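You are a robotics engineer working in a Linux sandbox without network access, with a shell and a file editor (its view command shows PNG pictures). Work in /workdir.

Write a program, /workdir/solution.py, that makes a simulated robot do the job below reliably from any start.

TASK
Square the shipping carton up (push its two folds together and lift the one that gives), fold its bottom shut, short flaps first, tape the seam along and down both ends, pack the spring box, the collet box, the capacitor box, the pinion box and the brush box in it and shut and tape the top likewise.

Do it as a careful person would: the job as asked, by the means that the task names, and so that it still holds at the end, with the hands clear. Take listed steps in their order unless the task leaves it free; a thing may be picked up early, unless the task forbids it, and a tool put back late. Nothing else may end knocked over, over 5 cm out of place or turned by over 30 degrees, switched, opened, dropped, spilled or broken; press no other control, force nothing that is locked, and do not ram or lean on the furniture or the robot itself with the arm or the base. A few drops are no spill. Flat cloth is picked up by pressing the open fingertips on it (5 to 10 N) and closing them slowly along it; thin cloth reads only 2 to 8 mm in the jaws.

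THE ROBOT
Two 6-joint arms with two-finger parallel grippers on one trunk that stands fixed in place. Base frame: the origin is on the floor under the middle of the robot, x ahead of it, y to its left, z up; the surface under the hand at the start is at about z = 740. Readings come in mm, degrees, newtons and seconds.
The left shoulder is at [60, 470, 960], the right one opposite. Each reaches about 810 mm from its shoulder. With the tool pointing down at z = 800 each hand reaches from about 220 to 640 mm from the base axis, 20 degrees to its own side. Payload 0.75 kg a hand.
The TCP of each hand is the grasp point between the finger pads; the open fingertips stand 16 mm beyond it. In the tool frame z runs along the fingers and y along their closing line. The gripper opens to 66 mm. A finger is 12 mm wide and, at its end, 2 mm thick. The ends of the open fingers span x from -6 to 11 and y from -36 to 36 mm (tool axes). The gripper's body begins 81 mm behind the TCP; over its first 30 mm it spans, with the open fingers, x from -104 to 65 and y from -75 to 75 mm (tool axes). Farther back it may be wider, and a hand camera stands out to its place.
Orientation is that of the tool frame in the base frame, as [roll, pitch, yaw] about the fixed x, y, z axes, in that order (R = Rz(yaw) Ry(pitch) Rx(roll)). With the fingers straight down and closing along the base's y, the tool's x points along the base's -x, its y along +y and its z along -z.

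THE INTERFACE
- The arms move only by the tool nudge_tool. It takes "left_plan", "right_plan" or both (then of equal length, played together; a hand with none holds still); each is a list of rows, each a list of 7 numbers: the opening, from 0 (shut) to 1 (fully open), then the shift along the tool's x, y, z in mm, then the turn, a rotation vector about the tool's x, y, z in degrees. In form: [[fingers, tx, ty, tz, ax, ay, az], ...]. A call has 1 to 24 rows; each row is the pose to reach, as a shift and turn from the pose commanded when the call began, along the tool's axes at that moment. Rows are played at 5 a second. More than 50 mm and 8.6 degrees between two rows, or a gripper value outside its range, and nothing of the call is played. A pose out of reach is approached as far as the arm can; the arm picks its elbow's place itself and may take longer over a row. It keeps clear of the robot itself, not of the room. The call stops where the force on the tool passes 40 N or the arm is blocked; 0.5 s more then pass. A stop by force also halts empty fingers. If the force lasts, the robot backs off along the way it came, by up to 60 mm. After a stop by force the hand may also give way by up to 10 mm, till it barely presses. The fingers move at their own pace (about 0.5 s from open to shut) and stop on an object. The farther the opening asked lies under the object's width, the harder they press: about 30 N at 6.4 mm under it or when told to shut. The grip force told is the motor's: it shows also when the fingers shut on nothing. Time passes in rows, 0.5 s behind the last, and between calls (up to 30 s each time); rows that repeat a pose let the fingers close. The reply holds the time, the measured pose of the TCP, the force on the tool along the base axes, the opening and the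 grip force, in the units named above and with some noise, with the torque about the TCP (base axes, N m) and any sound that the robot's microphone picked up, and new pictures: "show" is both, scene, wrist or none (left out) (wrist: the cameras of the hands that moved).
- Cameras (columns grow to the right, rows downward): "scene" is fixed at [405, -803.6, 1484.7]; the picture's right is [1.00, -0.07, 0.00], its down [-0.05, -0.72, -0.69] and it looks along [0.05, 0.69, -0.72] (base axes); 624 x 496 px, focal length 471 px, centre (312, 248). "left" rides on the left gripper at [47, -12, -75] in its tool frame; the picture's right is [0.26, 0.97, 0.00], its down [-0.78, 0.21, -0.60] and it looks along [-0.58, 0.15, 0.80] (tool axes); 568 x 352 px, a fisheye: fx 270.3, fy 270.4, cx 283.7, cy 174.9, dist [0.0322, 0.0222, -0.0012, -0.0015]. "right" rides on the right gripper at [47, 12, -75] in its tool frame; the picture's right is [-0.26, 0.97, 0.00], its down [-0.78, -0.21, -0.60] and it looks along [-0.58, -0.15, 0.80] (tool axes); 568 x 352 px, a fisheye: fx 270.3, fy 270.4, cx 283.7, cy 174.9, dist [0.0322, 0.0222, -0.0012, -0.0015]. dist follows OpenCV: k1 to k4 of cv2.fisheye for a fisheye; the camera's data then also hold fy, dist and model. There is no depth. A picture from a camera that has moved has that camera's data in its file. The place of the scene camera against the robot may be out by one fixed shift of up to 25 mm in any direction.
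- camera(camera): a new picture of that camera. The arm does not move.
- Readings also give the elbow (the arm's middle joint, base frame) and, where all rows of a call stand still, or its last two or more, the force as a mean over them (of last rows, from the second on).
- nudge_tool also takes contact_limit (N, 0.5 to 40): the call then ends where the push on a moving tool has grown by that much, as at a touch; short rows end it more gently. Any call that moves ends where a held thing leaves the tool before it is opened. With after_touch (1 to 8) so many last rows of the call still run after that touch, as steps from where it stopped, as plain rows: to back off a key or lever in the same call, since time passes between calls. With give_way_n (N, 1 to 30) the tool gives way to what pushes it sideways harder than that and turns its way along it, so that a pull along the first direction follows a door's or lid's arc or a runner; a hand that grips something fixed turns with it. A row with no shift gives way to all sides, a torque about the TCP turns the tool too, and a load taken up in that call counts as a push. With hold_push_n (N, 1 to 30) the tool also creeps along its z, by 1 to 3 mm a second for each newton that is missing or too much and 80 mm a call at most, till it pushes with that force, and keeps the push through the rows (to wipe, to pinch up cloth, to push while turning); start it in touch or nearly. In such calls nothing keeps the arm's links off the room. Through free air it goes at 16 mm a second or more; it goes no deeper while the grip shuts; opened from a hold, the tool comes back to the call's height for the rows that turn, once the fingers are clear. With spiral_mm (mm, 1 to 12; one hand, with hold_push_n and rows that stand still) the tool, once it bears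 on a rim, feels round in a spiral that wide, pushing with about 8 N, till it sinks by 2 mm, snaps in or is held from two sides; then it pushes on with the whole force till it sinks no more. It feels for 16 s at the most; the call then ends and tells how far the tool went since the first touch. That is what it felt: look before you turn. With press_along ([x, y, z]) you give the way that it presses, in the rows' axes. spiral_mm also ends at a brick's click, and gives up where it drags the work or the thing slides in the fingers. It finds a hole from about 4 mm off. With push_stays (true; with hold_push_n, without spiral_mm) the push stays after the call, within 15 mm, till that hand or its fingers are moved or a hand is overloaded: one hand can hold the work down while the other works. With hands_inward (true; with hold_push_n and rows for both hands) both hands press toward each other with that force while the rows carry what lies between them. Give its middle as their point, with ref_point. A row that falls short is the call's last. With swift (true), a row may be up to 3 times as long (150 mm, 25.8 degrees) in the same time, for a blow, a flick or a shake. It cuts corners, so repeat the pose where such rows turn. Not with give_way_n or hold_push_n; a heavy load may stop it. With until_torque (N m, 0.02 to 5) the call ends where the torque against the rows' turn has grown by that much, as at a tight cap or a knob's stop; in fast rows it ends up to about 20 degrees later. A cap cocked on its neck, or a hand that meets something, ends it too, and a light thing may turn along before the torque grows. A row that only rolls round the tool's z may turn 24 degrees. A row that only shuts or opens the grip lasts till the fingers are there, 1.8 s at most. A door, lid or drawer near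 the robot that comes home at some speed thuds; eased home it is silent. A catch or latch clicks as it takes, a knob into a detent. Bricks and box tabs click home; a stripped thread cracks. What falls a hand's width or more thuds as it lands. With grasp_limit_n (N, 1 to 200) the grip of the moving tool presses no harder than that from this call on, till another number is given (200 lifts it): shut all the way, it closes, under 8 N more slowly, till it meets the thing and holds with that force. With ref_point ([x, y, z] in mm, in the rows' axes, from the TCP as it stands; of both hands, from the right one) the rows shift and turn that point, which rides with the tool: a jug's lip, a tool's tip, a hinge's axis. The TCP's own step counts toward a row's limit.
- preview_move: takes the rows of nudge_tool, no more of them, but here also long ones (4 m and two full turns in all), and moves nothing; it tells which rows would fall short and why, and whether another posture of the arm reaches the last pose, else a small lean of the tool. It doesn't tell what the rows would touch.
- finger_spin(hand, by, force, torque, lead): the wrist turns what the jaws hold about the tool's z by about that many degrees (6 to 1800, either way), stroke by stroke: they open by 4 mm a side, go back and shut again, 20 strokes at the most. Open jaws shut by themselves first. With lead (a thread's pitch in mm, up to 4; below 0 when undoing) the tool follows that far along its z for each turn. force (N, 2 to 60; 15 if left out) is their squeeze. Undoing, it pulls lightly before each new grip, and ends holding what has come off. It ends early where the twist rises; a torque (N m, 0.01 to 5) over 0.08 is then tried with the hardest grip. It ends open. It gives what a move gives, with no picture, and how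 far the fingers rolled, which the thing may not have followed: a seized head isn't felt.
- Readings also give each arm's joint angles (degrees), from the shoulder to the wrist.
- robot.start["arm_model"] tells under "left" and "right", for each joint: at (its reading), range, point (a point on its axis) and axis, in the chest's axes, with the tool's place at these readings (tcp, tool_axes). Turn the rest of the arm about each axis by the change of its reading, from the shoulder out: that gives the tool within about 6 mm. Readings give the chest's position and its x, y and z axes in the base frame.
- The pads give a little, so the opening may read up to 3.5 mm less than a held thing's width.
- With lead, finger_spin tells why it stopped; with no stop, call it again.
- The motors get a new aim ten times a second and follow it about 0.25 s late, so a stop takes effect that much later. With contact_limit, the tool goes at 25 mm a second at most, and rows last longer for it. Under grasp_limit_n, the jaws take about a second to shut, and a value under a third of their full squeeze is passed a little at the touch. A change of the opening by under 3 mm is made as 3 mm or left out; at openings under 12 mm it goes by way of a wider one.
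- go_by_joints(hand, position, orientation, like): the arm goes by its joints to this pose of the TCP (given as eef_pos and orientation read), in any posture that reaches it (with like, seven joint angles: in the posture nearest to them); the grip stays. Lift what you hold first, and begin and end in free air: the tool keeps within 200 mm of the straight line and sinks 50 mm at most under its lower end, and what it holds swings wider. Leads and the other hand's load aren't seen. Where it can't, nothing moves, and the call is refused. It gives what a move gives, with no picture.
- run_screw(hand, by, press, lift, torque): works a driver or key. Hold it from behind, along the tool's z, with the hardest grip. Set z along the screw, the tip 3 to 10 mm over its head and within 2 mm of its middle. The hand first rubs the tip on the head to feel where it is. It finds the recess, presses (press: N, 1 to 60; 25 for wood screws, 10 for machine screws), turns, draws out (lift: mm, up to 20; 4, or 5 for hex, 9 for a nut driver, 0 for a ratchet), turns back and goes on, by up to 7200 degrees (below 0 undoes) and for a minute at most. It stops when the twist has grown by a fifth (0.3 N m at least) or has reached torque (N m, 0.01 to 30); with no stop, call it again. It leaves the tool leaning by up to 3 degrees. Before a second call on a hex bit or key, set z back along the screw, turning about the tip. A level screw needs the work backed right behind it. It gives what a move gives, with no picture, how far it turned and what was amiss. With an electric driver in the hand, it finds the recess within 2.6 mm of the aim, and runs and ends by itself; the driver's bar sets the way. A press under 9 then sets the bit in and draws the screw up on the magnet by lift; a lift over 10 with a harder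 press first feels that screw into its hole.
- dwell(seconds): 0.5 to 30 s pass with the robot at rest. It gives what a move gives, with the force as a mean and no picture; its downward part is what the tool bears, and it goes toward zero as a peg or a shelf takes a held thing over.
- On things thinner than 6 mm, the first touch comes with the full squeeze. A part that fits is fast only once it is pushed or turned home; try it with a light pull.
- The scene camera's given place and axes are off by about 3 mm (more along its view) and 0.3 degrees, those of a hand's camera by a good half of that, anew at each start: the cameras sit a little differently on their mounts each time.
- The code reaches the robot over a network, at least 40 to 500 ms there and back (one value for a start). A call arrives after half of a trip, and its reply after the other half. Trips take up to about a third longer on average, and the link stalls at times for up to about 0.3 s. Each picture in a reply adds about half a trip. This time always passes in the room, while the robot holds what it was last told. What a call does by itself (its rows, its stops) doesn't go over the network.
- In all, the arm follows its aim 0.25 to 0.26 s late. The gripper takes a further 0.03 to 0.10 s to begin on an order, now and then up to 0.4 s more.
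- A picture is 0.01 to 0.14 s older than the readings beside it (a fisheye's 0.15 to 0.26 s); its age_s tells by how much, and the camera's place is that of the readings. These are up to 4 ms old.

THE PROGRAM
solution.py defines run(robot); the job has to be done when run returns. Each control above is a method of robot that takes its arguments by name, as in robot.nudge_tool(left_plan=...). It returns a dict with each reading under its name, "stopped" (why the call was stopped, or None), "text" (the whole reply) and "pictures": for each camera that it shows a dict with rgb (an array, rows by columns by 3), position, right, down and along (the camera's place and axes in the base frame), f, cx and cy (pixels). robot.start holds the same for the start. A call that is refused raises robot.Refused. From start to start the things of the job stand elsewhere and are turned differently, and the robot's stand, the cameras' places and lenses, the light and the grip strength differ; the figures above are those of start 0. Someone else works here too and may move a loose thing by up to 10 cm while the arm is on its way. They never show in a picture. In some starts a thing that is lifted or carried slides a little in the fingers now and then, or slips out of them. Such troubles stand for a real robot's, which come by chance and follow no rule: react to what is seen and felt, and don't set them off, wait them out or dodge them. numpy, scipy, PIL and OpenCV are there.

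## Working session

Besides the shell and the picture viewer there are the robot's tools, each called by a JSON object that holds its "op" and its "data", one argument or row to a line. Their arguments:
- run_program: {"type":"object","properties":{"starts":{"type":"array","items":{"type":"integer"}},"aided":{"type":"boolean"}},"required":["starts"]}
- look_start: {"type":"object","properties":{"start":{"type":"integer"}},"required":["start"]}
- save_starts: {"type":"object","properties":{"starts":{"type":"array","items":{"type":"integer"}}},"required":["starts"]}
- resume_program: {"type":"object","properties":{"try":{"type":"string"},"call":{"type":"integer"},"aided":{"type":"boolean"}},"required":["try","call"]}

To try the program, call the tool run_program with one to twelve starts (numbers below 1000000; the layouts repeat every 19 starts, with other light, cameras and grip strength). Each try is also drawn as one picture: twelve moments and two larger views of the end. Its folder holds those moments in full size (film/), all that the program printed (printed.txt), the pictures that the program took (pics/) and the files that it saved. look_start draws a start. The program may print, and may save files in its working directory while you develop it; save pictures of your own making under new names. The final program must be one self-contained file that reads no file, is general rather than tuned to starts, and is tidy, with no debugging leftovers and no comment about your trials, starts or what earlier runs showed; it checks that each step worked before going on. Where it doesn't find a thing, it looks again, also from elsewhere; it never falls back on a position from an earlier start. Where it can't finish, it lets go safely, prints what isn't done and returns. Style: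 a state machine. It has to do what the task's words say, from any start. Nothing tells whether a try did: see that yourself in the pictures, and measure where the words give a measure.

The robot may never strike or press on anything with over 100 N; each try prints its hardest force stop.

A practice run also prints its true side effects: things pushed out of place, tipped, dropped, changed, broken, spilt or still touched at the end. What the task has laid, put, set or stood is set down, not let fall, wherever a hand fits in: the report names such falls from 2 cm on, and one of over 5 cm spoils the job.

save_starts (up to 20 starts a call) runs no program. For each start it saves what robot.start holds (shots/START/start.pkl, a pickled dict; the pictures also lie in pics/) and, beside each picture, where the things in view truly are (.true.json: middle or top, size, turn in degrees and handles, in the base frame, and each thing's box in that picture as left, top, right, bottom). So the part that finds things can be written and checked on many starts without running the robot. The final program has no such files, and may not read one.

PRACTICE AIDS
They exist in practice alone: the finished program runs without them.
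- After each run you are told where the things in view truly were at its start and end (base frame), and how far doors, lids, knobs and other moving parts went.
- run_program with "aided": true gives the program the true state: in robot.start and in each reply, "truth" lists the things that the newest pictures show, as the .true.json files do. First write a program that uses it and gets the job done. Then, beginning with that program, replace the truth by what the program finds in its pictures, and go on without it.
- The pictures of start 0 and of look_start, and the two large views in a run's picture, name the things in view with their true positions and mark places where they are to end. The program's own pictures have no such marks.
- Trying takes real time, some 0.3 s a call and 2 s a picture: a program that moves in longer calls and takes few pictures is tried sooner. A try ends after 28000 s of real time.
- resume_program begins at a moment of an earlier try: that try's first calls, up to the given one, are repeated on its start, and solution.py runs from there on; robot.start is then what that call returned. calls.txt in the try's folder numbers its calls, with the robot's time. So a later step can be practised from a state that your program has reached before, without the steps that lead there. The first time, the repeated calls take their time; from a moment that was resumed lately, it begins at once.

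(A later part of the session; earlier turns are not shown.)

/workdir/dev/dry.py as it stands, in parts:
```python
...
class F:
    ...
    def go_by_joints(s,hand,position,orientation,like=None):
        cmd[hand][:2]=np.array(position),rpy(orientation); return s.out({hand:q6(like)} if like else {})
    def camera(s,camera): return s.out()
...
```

{"op": "run_program", "data": {
  "starts": [18],
  "aided": true
}}

```text
start 18: the program crashed; ended at 18 s after 7 calls; force stops 0; side effects: none; picture: runs/063_start18/film.png
truly, at the start (base frame, mm): shipping carton middle [463.0, -45.0, 742.0], turned -90.0 degrees; spring box middle [440.0, 269.0, 753.0], turned -82.0 degrees; shipping carton inside top [421.0, -45.0, 818.0], turned -90.0 degrees; collet box middle [370.0, 283.0, 755.0], turned -106.0 degrees; capacitor box middle [462.0, 148.0, 756.0], turned -169.0 degrees; pinion box middle [515.0, 281.0, 758.0], turned -7.0 degrees; brush box middle [593.0, 277.0, 752.0], turned 98.0 degrees; shipping carton front bottom flap middle [377.0, -44.0, 742.0], turned to 0.0 degrees (shut 90.0, open 0.0); shipping carton back bottom flap middle [376.0, -194.0, 751.0], turned to 0.0 degrees (shut 90.0, open 0.0); shipping carton left bottom flap middle [381.0, -9.0, 748.0], turned to 0.0 degrees (shut 90.0, open 0.0); shipping carton right bottom flap middle [380.0, -229.0, 744.0], turned to -0.0 degrees (shut 90.0, open 0.0); shipping carton left wall middle [463.0, -10.0, 748.0], turned to 2.0 degrees (shut 90.0, open 0.0); shipping carton back wall middle [462.0, -195.0, 751.0], turned to 178.0 degrees (shut 90.0, open 0.0); shipping carton right wall middle [462.0, -230.0, 744.0], turned to 2.0 degrees (shut 90.0, open 0.0); shipping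 carton front top flap middle [550.0, -45.0, 742.0], turned to 0.0 degrees (shut 90.0, open 0.0); shipping carton left top flap middle [546.0, -10.0, 748.0], turned to 0.0 degrees (shut 90.0, open 0.0)
truly, at the end (base frame, mm): shipping carton middle [463.0, -45.0, 742.0], turned -90.0 degrees; spring box middle [440.0, 269.0, 753.0], turned -82.0 degrees; shipping carton inside top [421.0, -45.0, 818.0], turned -90.0 degrees; collet box middle [370.0, 283.0, 755.0], turned -106.0 degrees; capacitor box middle [462.0, 148.0, 756.0], turned -169.0 degrees; pinion box middle [515.0, 281.0, 758.0], turned -7.0 degrees; brush box middle [593.0, 277.0, 752.0], turned 98.0 degrees
truly, parts that move: shipping carton front bottom flap turns from 90 (shut) to 0 (open) degrees: 0 at the start, 0 to 0 on the way, 0 at the end; shipping carton back bottom flap turns from 90 (shut) to 0 (open) degrees: 0 at the start, 0 to 0 on the way, 0 at the end; shipping carton left bottom flap turns from 90 (shut) to 0 (open) degrees: 0 at the start, 0 to 0 on the way, 0 at the end; shipping carton right bottom flap turns from 90 (shut) to 0 (open) degrees: -0 at the start, -0 to -0 on the way, -0 at the end; shipping carton left wall turns from 90 (shut) to 0 (open) degrees: 2 at the start, 2 to 2 on the way, 2 at the end; shipping carton back wall turns from 90 (shut) to 0 (open) degrees: 178 at the start, 178 to 178 on the way, 178 at the end; shipping carton right wall turns from 90 (shut) to 0 (open) degrees: 2 at the start, 2 to 2 on the way, 2 at the end; shipping carton front top flap turns from 90 (shut) to 0 (open) degrees: 0 at the start, 0 to 0 on the way, 0 at the end
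== #0 t=0 survey 
Traceback (most recent call last):
  File "solution.py", line 1035, in run
    state = state()
  File "solution.py", line 570, in survey
    self.look()
    ~~~~~~~~~^^
  File "solution.py", line 556, in look
    self.carton = self.eyes.carton(expected or self.carton)
                  ~~~~~~~~~~~~~~~~^^^^^^^^^^^^^^^^^^^^^^^^^
  File "solution.py", line 987, in carton
    def carton(s, expected): return true_carton(s.see(), expected)
                                    ~~~~~~~~~~~^^^^^^^^^^^^^^^^^^^
  File "solution.py", line 968, in true_carton
    shear = lw['now'] if lw else optimize.minimize_scalar(lambda a: fit(a)[0], bounds=(1, 140)).x
                                 ~~~~~~~~~~~~~~~~~~~~~~~~^^^^^^^^^^^^^^^^^^^^^^^^^^^^^^^^^^^^^^
  File "solution.py", line 968, in <lambda>
    shear = lw['now'] if lw else optimize.minimize_scalar(lambda a: fit(a)[0], bounds=(1, 140)).x
                                                                    ~~~^^^
  File "solution.py", line 965, in fit
    A, B = np.array(A), np.array(B); R = Rotation.align_vectors(B - B.mean(0), A - A.mean(0))[0].as_matrix(); p = B.mean(0) - R @ A.mean(0)
                                         ~~~~~~~~~~~~~~~~~~~~~~^^^^^^^^^^^^^^^^^^^^^^^^^^^^^^
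  File "scipy/spatial/transform/_rotation.pyx", line 3560, in scipy.spatial.transform._rotation.Rotation.align_vectors
ValueError: Cannot align zero length primary vectors
```

```bash
cd /workdir; cat > solution.py <<'E'
def run(robot):
    r=robot.camera(camera='scene'); print([t['name'].replace('shipping carton','C') for t in r['truth']])
    r=robot.camera(camera='right'); print([t['name'].replace('shipping carton','C') for t in r['truth']])
    r=robot.camera(camera='left'); print([t['name'].replace('shipping carton','C') for t in r['truth']])
    r=robot.go_by_joints(hand='right',position=[300,-400,1100],orientation=[180,0,180]);print([t['name'].replace('shipping carton','C') for t in r.get('truth',[])])
    r=robot.camera(camera='scene'); print([t['name'].replace('shipping carton','C') for t in r['truth']])
E
```

```text
(no output)
```

{"op": "resume_program", "data": {
  "try": "runs/063_start18",
  "call": 6,
  "aided": true
}}

```text
start 18: the program ran to its end; ended at 21 s after 5 calls; force stops 0; side effects: none; picture: runs/064_start18/film.png
truly, at the start (base frame, mm): shipping carton middle [463.0, -45.0, 742.0], turned -90.0 degrees; spring box middle [440.0, 269.0, 753.0], turned -82.0 degrees; shipping carton inside top [421.0, -45.0, 818.0], turned -90.0 degrees; collet box middle [370.0, 283.0, 755.0], turned -106.0 degrees; capacitor box middle [462.0, 148.0, 756.0], turned -169.0 degrees; pinion box middle [515.0, 281.0, 758.0], turned -7.0 degrees; brush box middle [593.0, 277.0, 752.0], turned 98.0 degrees; shipping carton front bottom flap middle [377.0, -44.0, 742.0], turned to 0.0 degrees (shut 90.0, open 0.0); shipping carton back bottom flap middle [376.0, -194.0, 751.0], turned to 0.0 degrees (shut 90.0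, open 0.0); shipping carton left bottom flap middle [381.0, -9.0, 748.0], turned to 0.0 degrees (shut 90.0, open 0.0); shipping carton right bottom flap middle [380.0, -229.0, 744.0], turned to -0.0 degrees (shut 90.0, open 0.0); shipping carton left wall middle [463.0, -10.0, 748.0], turned to 2.0 degrees (shut 90.0, open 0.0); shipping carton back wall middle [462.0, -195.0, 751.0], turned to 178.0 degrees (shut 90.0, open 0.0); shipping carton right wall middle [462.0, -230.0, 744.0], turned to 2.0 degrees (shut 90.0, open 0.0); shipping carton front top flap middle [550.0, -45.0, 742.0], turned to 0.0 degrees (shut 90.0, open 0.0); shipping carton left top flap middle [546.0, -10.0, 748.0], turned to 0.0 degrees (shut 90.0, open 0.0)
truly, at the end (base frame, mm): spring box middle [440.0, 269.0, 753.0], turned -82.0 degrees; shipping carton inside top [421.0, -45.0, 818.0], turned -90.0 degrees; collet box middle [370.0, 283.0, 755.0], turned -106.0 degrees; capacitor box middle [462.0, 148.0, 756.0], turned -169.0 degrees; pinion box middle [515.0, 281.0, 758.0], turned -7.0 degrees; brush box middle [593.0, 277.0, 752.0], turned 98.0 degrees; shipping carton right bottom flap middle [380.0, -229.0, 744.0], turned to -0.0 degrees (shut 90.0, open 0.0); shipping carton back bottom flap middle [376.0, -194.0, 751.0], turned to 0.0 degrees (shut 90.0, open 0.0); shipping carton right wall middle [462.0, -230.0, 744.0], turned to 2.0 degrees (shut 90.0, open 0.0); shipping carton back wall middle [462.0, -195.0, 751.0], turned to 178.0 degrees (shut 90.0, open 0.0)
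truly, parts that move: shipping carton front bottom flap turns from 90 (shut) to 0 (open) degrees: 0 at the start, 0 to 0 on the way, 0 at the end; shipping carton back bottom flap turns from 90 (shut) to 0 (open) degrees: 0 at the start, 0 to 0 on the way, 0 at the end; shipping carton left bottom flap turns from 90 (shut) to 0 (open) degrees: 0 at the start, 0 to 0 on the way, 0 at the end; shipping carton right bottom flap turns from 90 (shut) to 0 (open) degrees: -0 at the start, -0 to -0 on the way, -0 at the end; shipping carton left wall turns from 90 (shut) to 0 (open) degrees: 2 at the start, 2 to 2 on the way, 2 at the end; shipping carton back wall turns from 90 (shut) to 0 (open) degrees: 178 at the start, 178 to 178 on the way, 178 at the end; shipping carton right wall turns from 90 (shut) to 0 (open) degrees: 2 at the start, 2 to 2 on the way, 2 at the end; shipping carton front top flap turns from 90 (shut) to 0 (open) degrees: 0 at the start, 0 to 0 on the way, 0 at the end
['C', 'spring box', 'C inside', 'collet box', 'capacitor box', 'pinion box', 'brush box']
['C', 'spring box', 'C inside', 'collet box', 'capacitor box', 'pinion box', 'brush box']
['spring box', 'C inside', 'collet box', 'capacitor box', 'pinion box', 'brush box']
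['spring box', 'C inside', 'collet box', 'capacitor box', 'pinion box', 'brush box', 'C right bottom flap', 'C back bottom flap', 'C right wall', 'C back wall']
['spring box', 'C inside', 'collet box', 'capacitor box', 'pinion box', 'brush box', 'C right bottom flap', 'C back bottom flap', 'C right wall', 'C back wall']
```

```bash
cd /workdir && ls -la . src dev && wc -l src/*.py dev/*.py
```

```text
.:
total 48
drwxr-xr-x  9 agent agent 4096 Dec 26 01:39 .
drwxr-xr-x 22 root  root  4096 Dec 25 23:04 ..
drwxr-xr-x  3 agent agent 4096 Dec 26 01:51 dev
drwxr-xr-x  2 agent agent 4096 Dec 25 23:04 pics
drwxr-xr-x 67 agent agent 4096 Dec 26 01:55 runs
drwxr-xr-x 21 agent agent 4096 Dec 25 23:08 shots
-rw-r--r--  1 agent agent  604 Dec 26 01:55 solution.py
drwxr-xr-x  2 agent agent 4096 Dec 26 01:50 src
drwxr-xr-x  3 agent agent 4096 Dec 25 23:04 start0
drwxr-xr-x  2 agent agent 4096 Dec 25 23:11 view

dev:
total 100
drwxr-xr-x 3 agent agent  4096 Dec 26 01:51 .
drwxr-xr-x 9 agent agent  4096 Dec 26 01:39 ..
drwxr-xr-x 2 agent agent  4096 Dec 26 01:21 __pycache__
-rw-r--r-- 1 agent agent  1187 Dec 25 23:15 an1.py
-rw-r--r-- 1 agent agent   630 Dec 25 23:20 an2.py
-rw-r--r-- 1 agent agent  1819 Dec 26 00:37 an3.py
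-rw-r--r-- 1 agent agent   521 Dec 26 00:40 an4.py
-rw-r--r-- 1 agent agent   764 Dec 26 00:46 an5.py
-rw-r--r-- 1 agent agent   411 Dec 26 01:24 an6.py
-rw-r--r-- 1 agent agent  1498 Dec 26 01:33 an7.py
-rw-r--r-- 1 agent agent   775 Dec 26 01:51 an8.py
-rw-r--r-- 1 agent agent   780 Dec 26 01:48 build.py
-rw-r--r-- 1 agent agent   495 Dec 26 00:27 crop.py
-rw-r--r-- 1 agent agent  2029 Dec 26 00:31 dry.py
-rw-r--r-- 1 agent agent  3225 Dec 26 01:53 dry2.py
-rw-r--r-- 1 agent agent  5828 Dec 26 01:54 harness.py
-rw-r--r-- 1 agent agent   305 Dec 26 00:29 heard.py
-rw-r--r-- 1 agent agent 14930 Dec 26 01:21 lib.py
-rw-r--r-- 1 agent agent   667 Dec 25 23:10 mont.py
-rw-r--r-- 1 agent agent   905 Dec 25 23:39 ortho.py
-rw-r--r-- 1 agent agent  2233 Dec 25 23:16 vis.py

src:
total 60
drwxr-xr-x 2 agent agent  4096 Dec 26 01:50 .
drwxr-xr-x 9 agent agent  4096 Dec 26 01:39 ..
-rw-r--r-- 1 agent agent  3300 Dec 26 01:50 10_geometry.py
-rw-r--r-- 1 agent agent  3068 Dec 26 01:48 15_things.py
-rw-r--r-- 1 agent agent 16793 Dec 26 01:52 20_arms.py
-rw-r--r-- 1 agent agent 20962 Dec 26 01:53 40_job.py
  131 src/10_geometry.py
   68 src/15_things.py
  318 src/20_arms.py
  418 src/40_job.py
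   22 dev/an1.py
   15 dev/an2.py
   36 dev/an3.py
   10 dev/an4.py
   14 dev/an5.py
    9 dev/an6.py
   25 dev/an7.py
   10 dev/an8.py
   13 dev/build.py
    8 dev/crop.py
   46 dev/dry.py
   55 dev/dry2.py
   97 dev/harness.py
    6 dev/heard.py
  296 dev/lib.py
   14 dev/mont.py
   15 dev/ortho.py
   46 dev/vis.py
 1672 total
```

```bash
cd /workdir && cat src/0*.py src/10_geometry.py src/15_things.py 2>/dev/null
```

```text
"""Squares a flat shipping carton, closes and tapes its bottom, packs five boxes and closes and tapes its top.

Lengths are in mm, angles in degrees, forces in N; places are in the base frame unless a name says otherwise.
"""
import itertools
from collections import namedtuple

import cv2
import numpy as np
from scipy import ndimage, optimize
from scipy.spatial.transform import Rotation

X, Y, Z = np.eye(3)
NO_PUSH = np.zeros(3)
TABLE = 740.0


class Setback(Exception):
    """A step did not work out."""


class Blocked(Setback):
    """The robot stopped a move."""


class Unreachable(Setback):
    """An arm cannot take a pose."""


# ---------------------------------------------------------------- geometry

def sin(angle):
    return np.sin(np.radians(angle))


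def cos(angle):
    return np.cos(np.radians(angle))


def wrap(angle, period=360.0):
    return (angle + period / 2) % period - period / 2


def norm(v):
    return float(np.linalg.norm(v))


def unit(v):
    return np.asarray(v, float) / norm(v)


def heading(angle):
    return np.array([cos(angle), sin(angle), 0.0])


def azimuth(v):
    return float(np.degrees(np.arctan2(v[1], v[0])))


def turn(axis, angle):
    """The matrix of a turn about a unit axis."""
    x, y, z = axis
    k = np.array([[0, -z, y], [z, 0, -x], [-y, x, 0]])
    return np.eye(3) + sin(angle) * k + (1 - cos(angle)) * k @ k


def from_vector(v):
    return Rotation.from_rotvec(v, degrees=True).as_matrix()


def to_vector(matrix):
    return Rotation.from_matrix(matrix).as_rotvec(degrees=True)


def axes(z, x):
    """The frame with this z axis whose x axis comes nearest to x."""
    z = unit(z)
    x = unit(x - z * (z @ x))
    return np.column_stack([x, np.cross(z, x), z])


class Pose(namedtuple("Pose", "p R")):
    """A place and three axes. The place of a hand is the point between its fingertips."""

    def __add__(self, shift):
        return Pose(self.p + shift, self.R)

    def __sub__(self, shift):
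        return Pose(self.p - shift, self.R)

    def __matmul__(self, other):
        return Pose(self.at(other.p), self.R @ other.R)

    def at(self, local):
        return self.p + np.asarray(local, float) @ self.R.T

    def local(self, points):
        return (np.asarray(points, float) - self.p) @ self.R

    def inverse(self):
        return Pose(-self.p @ self.R, self.R.T)

    def back(self, distance):
        return self - distance * self.R[:, 2]

    def turned(self, axis, angle, about=None):
        about = self.p if about is None else about
        spin = turn(axis, angle)
        return Pose(about + spin @ (self.p - about), spin @ self.R)

    def rolled(self, angle):
        return self.turned(self.R[:, 2], angle)

    def toward(self, other, share):
        return Pose(self.p + share * (other.p - self.p), self.R @ from_vector(share * to_vector(self.R.T @ other.R)))

    def angle_to(self, other):
        return norm(to_vector(self.R.T @ other.R))


Block = namedtuple("Block", "pose half")


def gap(block, points):
    """How far points lie outside a block."""
    outside = np.abs(block.pose.local(points)) - block.half
    return np.linalg.norm(np.maximum(outside, 0), axis=-1) + np.minimum(outside.max(-1), 0)


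def upright(place, yaw):
    return Pose(np.asarray(place, float), turn(Z, yaw))


# ---------------------------------------------------------------- the things

class Carton(namedtuple("Carton", "pose shear bends")):
    """A tube of four walls with a flap at either end of each.

    The pose is that of the tube's middle, with x along the long walls and z toward the flaps that are worked on.
    The shear is the angle from the long walls to the short ones. Walls count from the short one at +x round z;
    the bends are those of their flaps at +z, then at -z, inward from the wall's plane.
    """

    LENGTH, WIDTH, HEIGHT, FLAP, BOARD = 220.0, 150.0, 97.0, 75.0, 4.0
    ON_FLAPS, ON_BOTTOM = 124.0, 50.5
    FAR, LEFT, NEAR, RIGHT = range(4)

    def corner(self, end, side):
        return self.pose.at(end * self.LENGTH / 2 * X + side * self.WIDTH / 2 * heading(self.shear))

    def width(self, wall):
        return self.LENGTH if wall % 2 else self.WIDTH

    def wall(self, wall):
        """The frame in the middle of a wall: y points outward, z as the carton's."""
        outward = heading([self.shear - 90, 90, self.shear + 90, 270][wall])
        middle = (1 if wall < 2 else -1) * (self.WIDTH / 2 * heading(self.shear) if wall % 2 else self.LENGTH / 2 * X)
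        return self.pose @ Pose(middle + outward * self.BOARD / 2, axes(Z, np.cross(outward, Z)))

    def flap(self, flap, bend=None):
        """The frame in the middle of a flap's crease: y points outward, z to the free edge."""
        bend = self.bends[flap] if bend is None else bend
        end = turn(Y, 0 if flap < 4 else 180)
        crease = self.HEIGHT / 2 - (0 if flap % 2 else self.BOARD)
        return self.wall(flap % 4) @ Pose(end @ Z * crease, end @ turn(X, bend))

    def bent(self, flaps, bend):
        return self._replace(bends=tuple(bend if i in flaps else old for i, old in enumerate(self.bends)))

    def moved(self, pose):
        return self._replace(pose=pose)

    @property
    def yaw(self):
        return azimuth(self.pose.R[:, 0])

    @property
    def lid(self):
        """The frame in the middle of the shut flaps' outer face."""
        return self.pose.back(-self.HEIGHT / 2 - self.BOARD / 2)

    def blocks(self):
        walls = [Block(self.wall(i), np.array([self.width(i), self.BOARD, self.HEIGHT]) / 2) for i in range(4)]
        return walls + [Block(self.flap(i).back(-self.FLAP / 2), np.array([self.width(i % 4) - 6, self.BOARD, self.FLAP]) / 2)
                        for i in range(8)]


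class Gun:
    """The tape gun, in a frame whose x runs from the handle to the roller and whose z is along the roller."""

    ON_SIDE, WEIGHT = 29.0, 5.0
    ROLLER, ROLLER_RADIUS = np.array([141.5, -50.5, 0]), 12.0
    HANDLE = Block(Pose(np.array([-94.0, -17, 0]), np.eye(3)), np.array([60.0, 11, 22]))
    BODY = Block(Pose(np.zeros(3), np.eye(3)), np.array([154.0, 63, 29]))
    BALLS = np.array([[42, 8, 0, 58], [130, -45, 0, 32], [-40, -17, 0, 25], [-130, -17, 0, 25]], float)


BOXES = {"spring": (60, 40, 26), "collet": (70, 42, 30), "capacitor": (66, 46, 32), "pinion": (50, 50, 36),
         "brush": (56, 36, 24)}
```

```bash
cd /workdir && cat src/20_arms.py
```

```text
# ---------------------------------------------------------------- the arms

Goal = namedtuple("Goal", "pose grip push", defaults=(None, NO_PUSH))


class Arm:
    """Kinematics and state of one arm, with a model of its soft, sticky joints."""

    UPPER, FORE, HAND, TIP, CRANK = 305.94, 300.0, 216.0, 16.0, 11.31
    LOW = np.array([-173, -102, 6, -173, -103, -173.0])
    HIGH = np.array([173, 68, 175, 173, 124, 173.0])
    STRETCH = 601.0
    BENCH = Block(upright([-200, 0, 400], 0), np.array([390.0, 700, 435]))
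    STIFFNESS = np.radians([85, 265, 227, 48, 70, 25])
    FRICTION = np.array([0.30, 0.42, 0.45, 0.2, 0.17, 0.33])
    SAG = np.array([0, 0.19, 0.14, 1.4, 0.65, 0])
    HAND_BALLS = np.array([[0, 30, -12, 12], [0, -30, -12, 12], [0, 35, -55, 22], [0, -35, -55, 22],
                           [0, 45, -115, 32], [0, -45, -115, 32], [0, 0, -150, 45], [42, 0, -112, 26],
                           [-75, 0, -135, 33], [0, 0, -216, 50]], float)

    def __init__(self, name, reply):
        self.name = name
        side = 1 if name == "left" else -1
        self.shoulder = np.array([60.0, 470.0 * side, 960.0])
        self.signs = np.array([-side, 1, 1, -side, 1, -side], float)
        self.read(reply)
        self.grip = 1.0
        self.load = None
        self.cargo = np.zeros((0, 4))
        self.rest()

    def read(self, reply):
        tool = Rotation.from_euler("xyz", reply[self.name + "_orientation"], degrees=True).as_matrix()
        self.pose = Pose(np.array(reply[self.name + "_eef_pos"], float), tool).back(-self.TIP)
        self.joints = np.delete(np.array(reply[self.name + "_joint angles"], float), 2)
        self.opening = reply[self.name + "_opening"]

    def rest(self):
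        """Takes the measured pose for the commanded one, as the robot does after a stop."""
        self.sent, self.aim, self.push = self.pose, self.joints.copy(), NO_PUSH
        self.drift, self.trim, self.synced = np.zeros(6), np.zeros(6), False

    @property
    def target(self):
        return self.forward(self.aim)

    def chain(self, joints):
        """The hand's pose, and a point and the direction of every joint's axis."""
        q = joints * self.signs
        waist = turn(Z, q[0])
        elbow = self.shoulder + waist @ turn(Y, q[1] + self.CRANK) @ Z * self.UPPER
        fore = waist @ turn(Y, q[1] + q[2] - 90)
        wrist = elbow + fore[:, 0] * self.FORE
        twisted = fore @ turn(X, q[3])
        bent = twisted @ turn(Y, q[4])
        hand = Pose(wrist + bent[:, 0] * self.HAND, bent @ turn(X, q[5]) @ turn(Y, 90))
        points = np.array([self.shoulder, self.shoulder, elbow, wrist, wrist, wrist])
        ways = np.array([Z, waist[:, 1], waist[:, 1], fore[:, 0], twisted[:, 1], bent[:, 0]])
        return hand, points, ways * self.signs[:, None]

    def forward(self, joints):
        return self.chain(joints)[0]

    def slack(self, pose):
        """How much farther out the wrist could be; the shoulder's range shortens a low reach."""
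        wrist = pose.back(self.HAND).p - self.shoulder
        rise = 90 - self.CRANK - self.HIGH[1] + 0.5 - azimuth([norm(wrist[:2]), wrist[2]])
        return min(self.STRETCH, (self.UPPER + self.FORE) * cos(max(rise, 0))) - norm(wrist)

    def postures(self, pose):
        """Both sets of joint angles that give a pose, whatever the joints' ranges."""
        wrist = pose.back(self.HAND).p - self.shoulder
        span = min(norm(wrist), self.UPPER + self.FORE - 0.5)
        rise = np.degrees(np.arccos((self.UPPER ** 2 + span ** 2 - self.FORE ** 2) / (2 * self.UPPER * span)))
        knee = np.degrees(np.arccos((self.UPPER ** 2 + self.FORE ** 2 - span ** 2) / (2 * self.UPPER * self.FORE)))
        arm = [azimuth(wrist), azimuth([wrist[2], norm(wrist[:2])]) - rise - self.CRANK, 180 - knee + self.CRANK]
        m = (turn(Z, arm[0]) @ turn(Y, arm[1] + arm[2] - 90)).T @ pose.R @ turn(Y, -90)
        twist, roll = azimuth([-m[2, 0], m[1, 0]]), azimuth([m[0, 2], m[0, 1]])
        bend = np.degrees(np.arccos(np.clip(m[0, 0], -1, 1)))
        return [np.array(arm + wrist_joints) * self.signs
                for wrist_joints in ([twist, bend, roll], [wrap(twist + 180), -bend, wrap(roll + 180)])]

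    def margin(self, joints):
        return float(min((joints - self.LOW).min(), (self.HIGH - joints).min()))

    def within_reach(self, pose):
        """The pose, leant toward the shoulder as far as the arm's length demands."""
        axis = np.cross(pose.R[:, 2], pose.p - self.shoulder)
        for lean in range(70):
            leant = pose.turned(unit(axis), lean) if lean else pose
            if self.slack(leant) >= 0:
                return leant
        raise Unreachable(f"the {self.name} arm is too short")

    def solve(self, pose, near=None):
        """Joint angles for a pose: those nearest to `near`, or those with the wrist bent forward."""
        options = self.postures(self.within_reach(pose))
        joints = options[0] if near is None else min(options, key=lambda q: np.abs(q - near).sum())
        if self.margin(joints) < 0:
            raise Unreachable(f"the {self.name} arm's joints end before {np.round(joints)}")
        return joints

    def ease(self, poses):
        """How far the arm keeps from its limits along a way, and the joint angles that it best begins with."""
        way = poses[:1]
        for pose in poses[1:]:
            count = int(max(way[-1].angle_to(pose) / 12, norm(pose.p - way[-1].p) / 50)) + 1
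            way += [way[-1].toward(pose, (i + 1) / count) for i in range(count)]
        spare = min(min(10 + self.slack(pose) / 3, (gap(self.BENCH, pose.at(self.HAND_BALLS[:, :3])) - self.HAND_BALLS[:, 3]).min())
                    for pose in way)
        options = [self.postures(self.within_reach(pose)) for pose in way]
        results = []
        for first in options[0]:
            joints, worst = first, spare
            for pair in options:
                after = min(pair, key=lambda q: np.abs(q - joints).sum())
                worst = min(worst, self.margin(after) + 8, abs(after[4]) - 10, (70 - np.abs(after - joints).max()) / 1.5)
                joints = after
            results.append((min(worst, 25) - (first[4] < 0), first))
        return max(results, key=lambda result: result[0])

    def torques(self, joints, place, force):
        """Joint torques (N m) that a force at a place makes."""
        _, points, ways = self.chain(joints)
        return np.einsum("ij,ij->i", np.cross(place - points, force), ways) / 1000

    def command(self, joints, push):
        """The pose to command so that the arm comes to these joint angles and pushes with this force."""
        hand, points, ways = self.chain(joints)
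        weights = [((points[2] + points[3]) / 2, 8.8, 3), (hand.back(156).p, 7.8, 6), ((points[1] + points[2]) / 2, 7.8, 2)]
        gravity = sum(self.torques(joints, place, -weight * Z) * (np.arange(6) < count) for place, weight, count in weights)
        effort = self.torques(joints, hand.p, push)
        if self.load is not None:
            effort = effort + self.torques(joints, hand.at(self.load[1]), self.load[0] * Z)
        return self.forward(joints - self.SAG * gravity + effort / self.STIFFNESS + self.FRICTION * self.drift + self.trim)

    def balls(self, joints):
        """Spheres (x, y, z, radius) that enclose the forearm, the hand and what it holds."""
        hand, points, _ = self.chain(joints)
        local = np.vstack([self.HAND_BALLS, self.cargo])
        forearm = [[*(points[2] + share * (points[3] - points[2])), 48] for share in (0, 0.25, 0.5, 0.75)]
        return np.vstack([np.column_stack([hand.at(local[:, :3]), local[:, 3]]), forearm])


class Rig:
    """Moves both arms."""

    READY = np.array([5, -25, 105, 0, 85, 0.0])

    def __init__(self, robot):
        self.robot = robot
        self.left, self.right = self.arms = Arm("left", robot.start), Arm("right", robot.start)
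        self.obstacles = lambda: []

    def call(self, control, **arguments):
        reply = getattr(self.robot, control)(**arguments)
        if "left_eef_pos" in reply:
            for arm in self.arms:
                arm.read(reply)
        return reply

    def wait(self, seconds):
        self.call("dwell", seconds=seconds)

    def play(self, tracks, **options):
        """Runs tracks {arm: [(joints, grip, push), ...]} of equal length."""
        rows = {arm: [] for arm in tracks}
        for knots in zip(*tracks.values()):
            steps = {}
            for arm, (joints, grip, push) in zip(tracks, knots):
                arm.drift = np.clip(arm.drift + (joints - arm.aim) / 0.2, -1, 1)
                arm.aim, arm.grip, arm.push = joints, grip, push
                steps[arm] = (rows[arm][-1][0] if rows[arm] else arm.sent), arm.command(joints, push)
            parts = max(int(max(norm(a.back(Arm.TIP).p - b.back(Arm.TIP).p) / 46, a.angle_to(b) / 8.3)) + 1
                        for a, b in steps.values())
            for arm, (a, b) in steps.items():
                rows[arm] += [(a.toward(b, (i + 1) / parts), arm.grip) for i in range(parts)]
        count = len(next(iter(rows.values())))
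        chunk = -(-count // -(-count // 24))
        for first in range(0, count, chunk):
            plans = {}
            for arm in tracks:
                origin = arm.sent.back(Arm.TIP)
                part = rows[arm][first:first + chunk]
                plans[arm.name + "_plan"] = [[float(v) for v in (grip, *origin.local(pose.back(Arm.TIP).p),
                                                                 *to_vector(origin.R.T @ pose.R))] for pose, grip in part]
                arm.sent = part[-1][0]
            reply = self.call("nudge_tool", **plans, **options)
            if reply["stopped"] or "would meet" in reply["text"]:
                for arm in tracks:
                    arm.rest()
                raise Blocked(reply["stopped"] or "the arms would meet")
            if "out of reach" in reply["text"]:
                for arm in tracks:
                    arm.synced = False

    def move(self, ways, step=25.0, sweep=6.0, **options):
        """Takes hands along straight lines through {arm: goal or goals}, `step` mm and `sweep` degrees a row."""
        ways = {arm: [g if isinstance(g, Goal) else Goal(g) for g in (way if isinstance(way, list) else [way])]
                for arm, way in ways.items()}
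        legs = max(len(way) for way in ways.values())
        last = {arm: Goal(arm.target, arm.grip, arm.push) for arm in ways}
        tracks = {arm: [] for arm in ways}
        for leg in range(legs):
            goals = {arm: way[min(leg, len(way) - 1)] for arm, way in ways.items()}
            goals = {arm: Goal(arm.within_reach(g.pose), last[arm].grip if g.grip is None else g.grip, g.push)
                     for arm, g in goals.items()}
            count = max(int(max(norm(g.pose.p - last[arm].pose.p) / step, g.pose.angle_to(last[arm].pose) / sweep,
                                norm(g.push - last[arm].push) / 4)) + 1 for arm, g in goals.items())
            shares = list(np.arange(1, count + 1) / count)
            if leg == legs - 1:
                shares[-1:] = [1 - 0.4 / count, 1 - 0.1 / count, 1]
            for arm, goal in goals.items():
                for share in shares:
                    near = tracks[arm][-1][0] if tracks[arm] else arm.aim
                    joints = arm.solve(last[arm].pose.toward(goal.pose, share), near)
                    if np.abs(joints - near).max() > 100:
                        raise Unreachable(f"the {arm.name} wrist would have to flip")
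                    tracks[arm].append((joints, goal.grip, last[arm].push + share * (goal.push - last[arm].push)))
            last = goals
        self.play(tracks, **options)

    def jaws(self, grips, rows=4, **options):
        self.play({arm: [(arm.aim, grip, arm.push)] * rows for arm, grip in grips.items()}, **options)

    def settle(self, arms, tolerance=2.0, rounds=3):
        """Makes up for what the joints' friction has left of the way; for hands in free air."""
        for _ in range(rounds):
            astray = [arm for arm in arms if norm(arm.pose.p - arm.target.p) > tolerance]
            if not astray:
                return
            for arm in astray:
                levers = np.array([arm.torques(arm.aim, arm.pose.p, force)[:3] for force in np.eye(3)]) * np.radians(1000)
                error = np.r_[np.linalg.solve(levers.T @ levers + 0.3 * np.eye(3), levers.T @ (arm.target.p - arm.pose.p)), 0, 0, 0]
                error[np.abs(error) < 0.05] = 0
                onward = error * arm.drift > 0.5 * np.abs(error)
                arm.trim = np.clip(arm.trim + np.where(onward, error, 0.3 * error), -1.5, 1.5)
                arm.drift = np.where(error != 0, np.sign(error), arm.drift)
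            self.play({arm: [(arm.aim, arm.grip, arm.push)] * 2 for arm in astray})

    def sync(self, arm, joints):
        """Goes to nearby joint angles by an absolute order, after which the commanded pose is known again."""
        arm.drift, arm.trim = np.sign(joints - arm.aim), np.zeros(6)
        pose = arm.command(joints, NO_PUSH)
        try:
            reply = self.call("go_by_joints", hand=arm.name, position=pose.back(Arm.TIP).p.tolist(),
                              orientation=Rotation.from_matrix(pose.R).as_euler("xyz", degrees=True).tolist(),
                              like=np.insert(joints, 2, 0).tolist())
        except self.robot.Refused:
            return
        if reply["stopped"]:
            arm.rest()
            raise Blocked(reply["stopped"])
        arm.sent, arm.aim, arm.push, arm.synced = pose, joints, NO_PUSH, True

    def clearance(self, arm, joints, blocks):
        """How far the arm keeps from the table, the blocks and the other arm."""
        balls = arm.balls(joints)
        other = self.arms[arm is self.left]
        theirs = other.balls(other.aim)
        gaps = [balls[:, 2] - TABLE - 45 - balls[:, 3],
                (np.linalg.norm(balls[:, None, :3] - theirs[:, :3], axis=2) - theirs[:, 3]).min(1) - balls[:, 3]]
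        gaps += [gap(block, balls[:, :3]) - balls[:, 3] for block in blocks + [arm.BENCH]]
        return min(values.min() for values in gaps)

    def route(self, arm, joints):
        """Joint angles to pass on the way to `joints` so as to keep clear of everything."""
        def raised(q, height):
            pose = arm.forward(q) + height * Z
            try:
                return [arm.solve(pose, q)] if height else []
            except Unreachable:
                return []

        def worst(stops):
            samples = [a + (b - a) * share for a, b in zip(stops, stops[1:])
                       for share in np.linspace(0, 1, int(np.abs(b - a).max() / 6) + 2)]
            return min(self.clearance(arm, q, blocks) for q in samples)

        blocks = self.obstacles()
        enough = min(20, worst([arm.aim] * 2) - 3, worst([joints] * 2) - 3)
        best, most = None, -np.inf
        for middle, height in itertools.product(([], [self.READY]), (0, 60, 130, 220)):
            stops = [arm.aim] + raised(arm.aim, height) + middle + raised(joints, height) + [joints]
            room = worst(stops)
            if room > most:
                best, most = stops, room
            if room >= enough:
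                break
        return best

    def travel(self, arm, goal, grip=None, near=None, pace=7.0):
        """Takes a hand through free air to a pose or to joint angles."""
        joints = arm.solve(goal, near) if isinstance(goal, Pose) else goal
        stops = self.route(arm, joints)
        arm.trim = np.zeros(6)
        for a, b in zip(stops, stops[1:]):
            if a[4] * b[4] < 0:
                self.sync(arm, b)
                continue
            count = int(1.5 * (np.abs(b - a) * [1.8, 1.8, 1.6, 0.8, 1, 0.7]).max() / pace) + 2
            shares = (1 - cos(np.arange(1, count + 1) * 180 / count)) / 2
            self.play({arm: [(a + (b - a) * share, arm.grip if grip is None else grip, NO_PUSH) for share in shares]})
        if not arm.synced or np.abs(arm.joints - joints).max() > 8:
            self.sync(arm, joints)
        if np.abs(arm.joints - joints).max() > 8:
            raise Blocked(f"the {arm.name} arm did not get there")

    def begin(self, arm, ways, grip=None):
        """Takes a hand to the start of the easiest of {choice: poses}, earlier ones winning ties; gives the choice."""
        rated = {choice: arm.ease(poses) for choice, poses in ways.items()}
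        choice = max(rated, key=lambda c: rated[c][0])
        if rated[choice][0] < -8:
            raise Unreachable(f"the {arm.name} arm finds no way to do that there")
        self.travel(arm, ways[choice][0], grip, near=rated[choice][1])
        return choice
```

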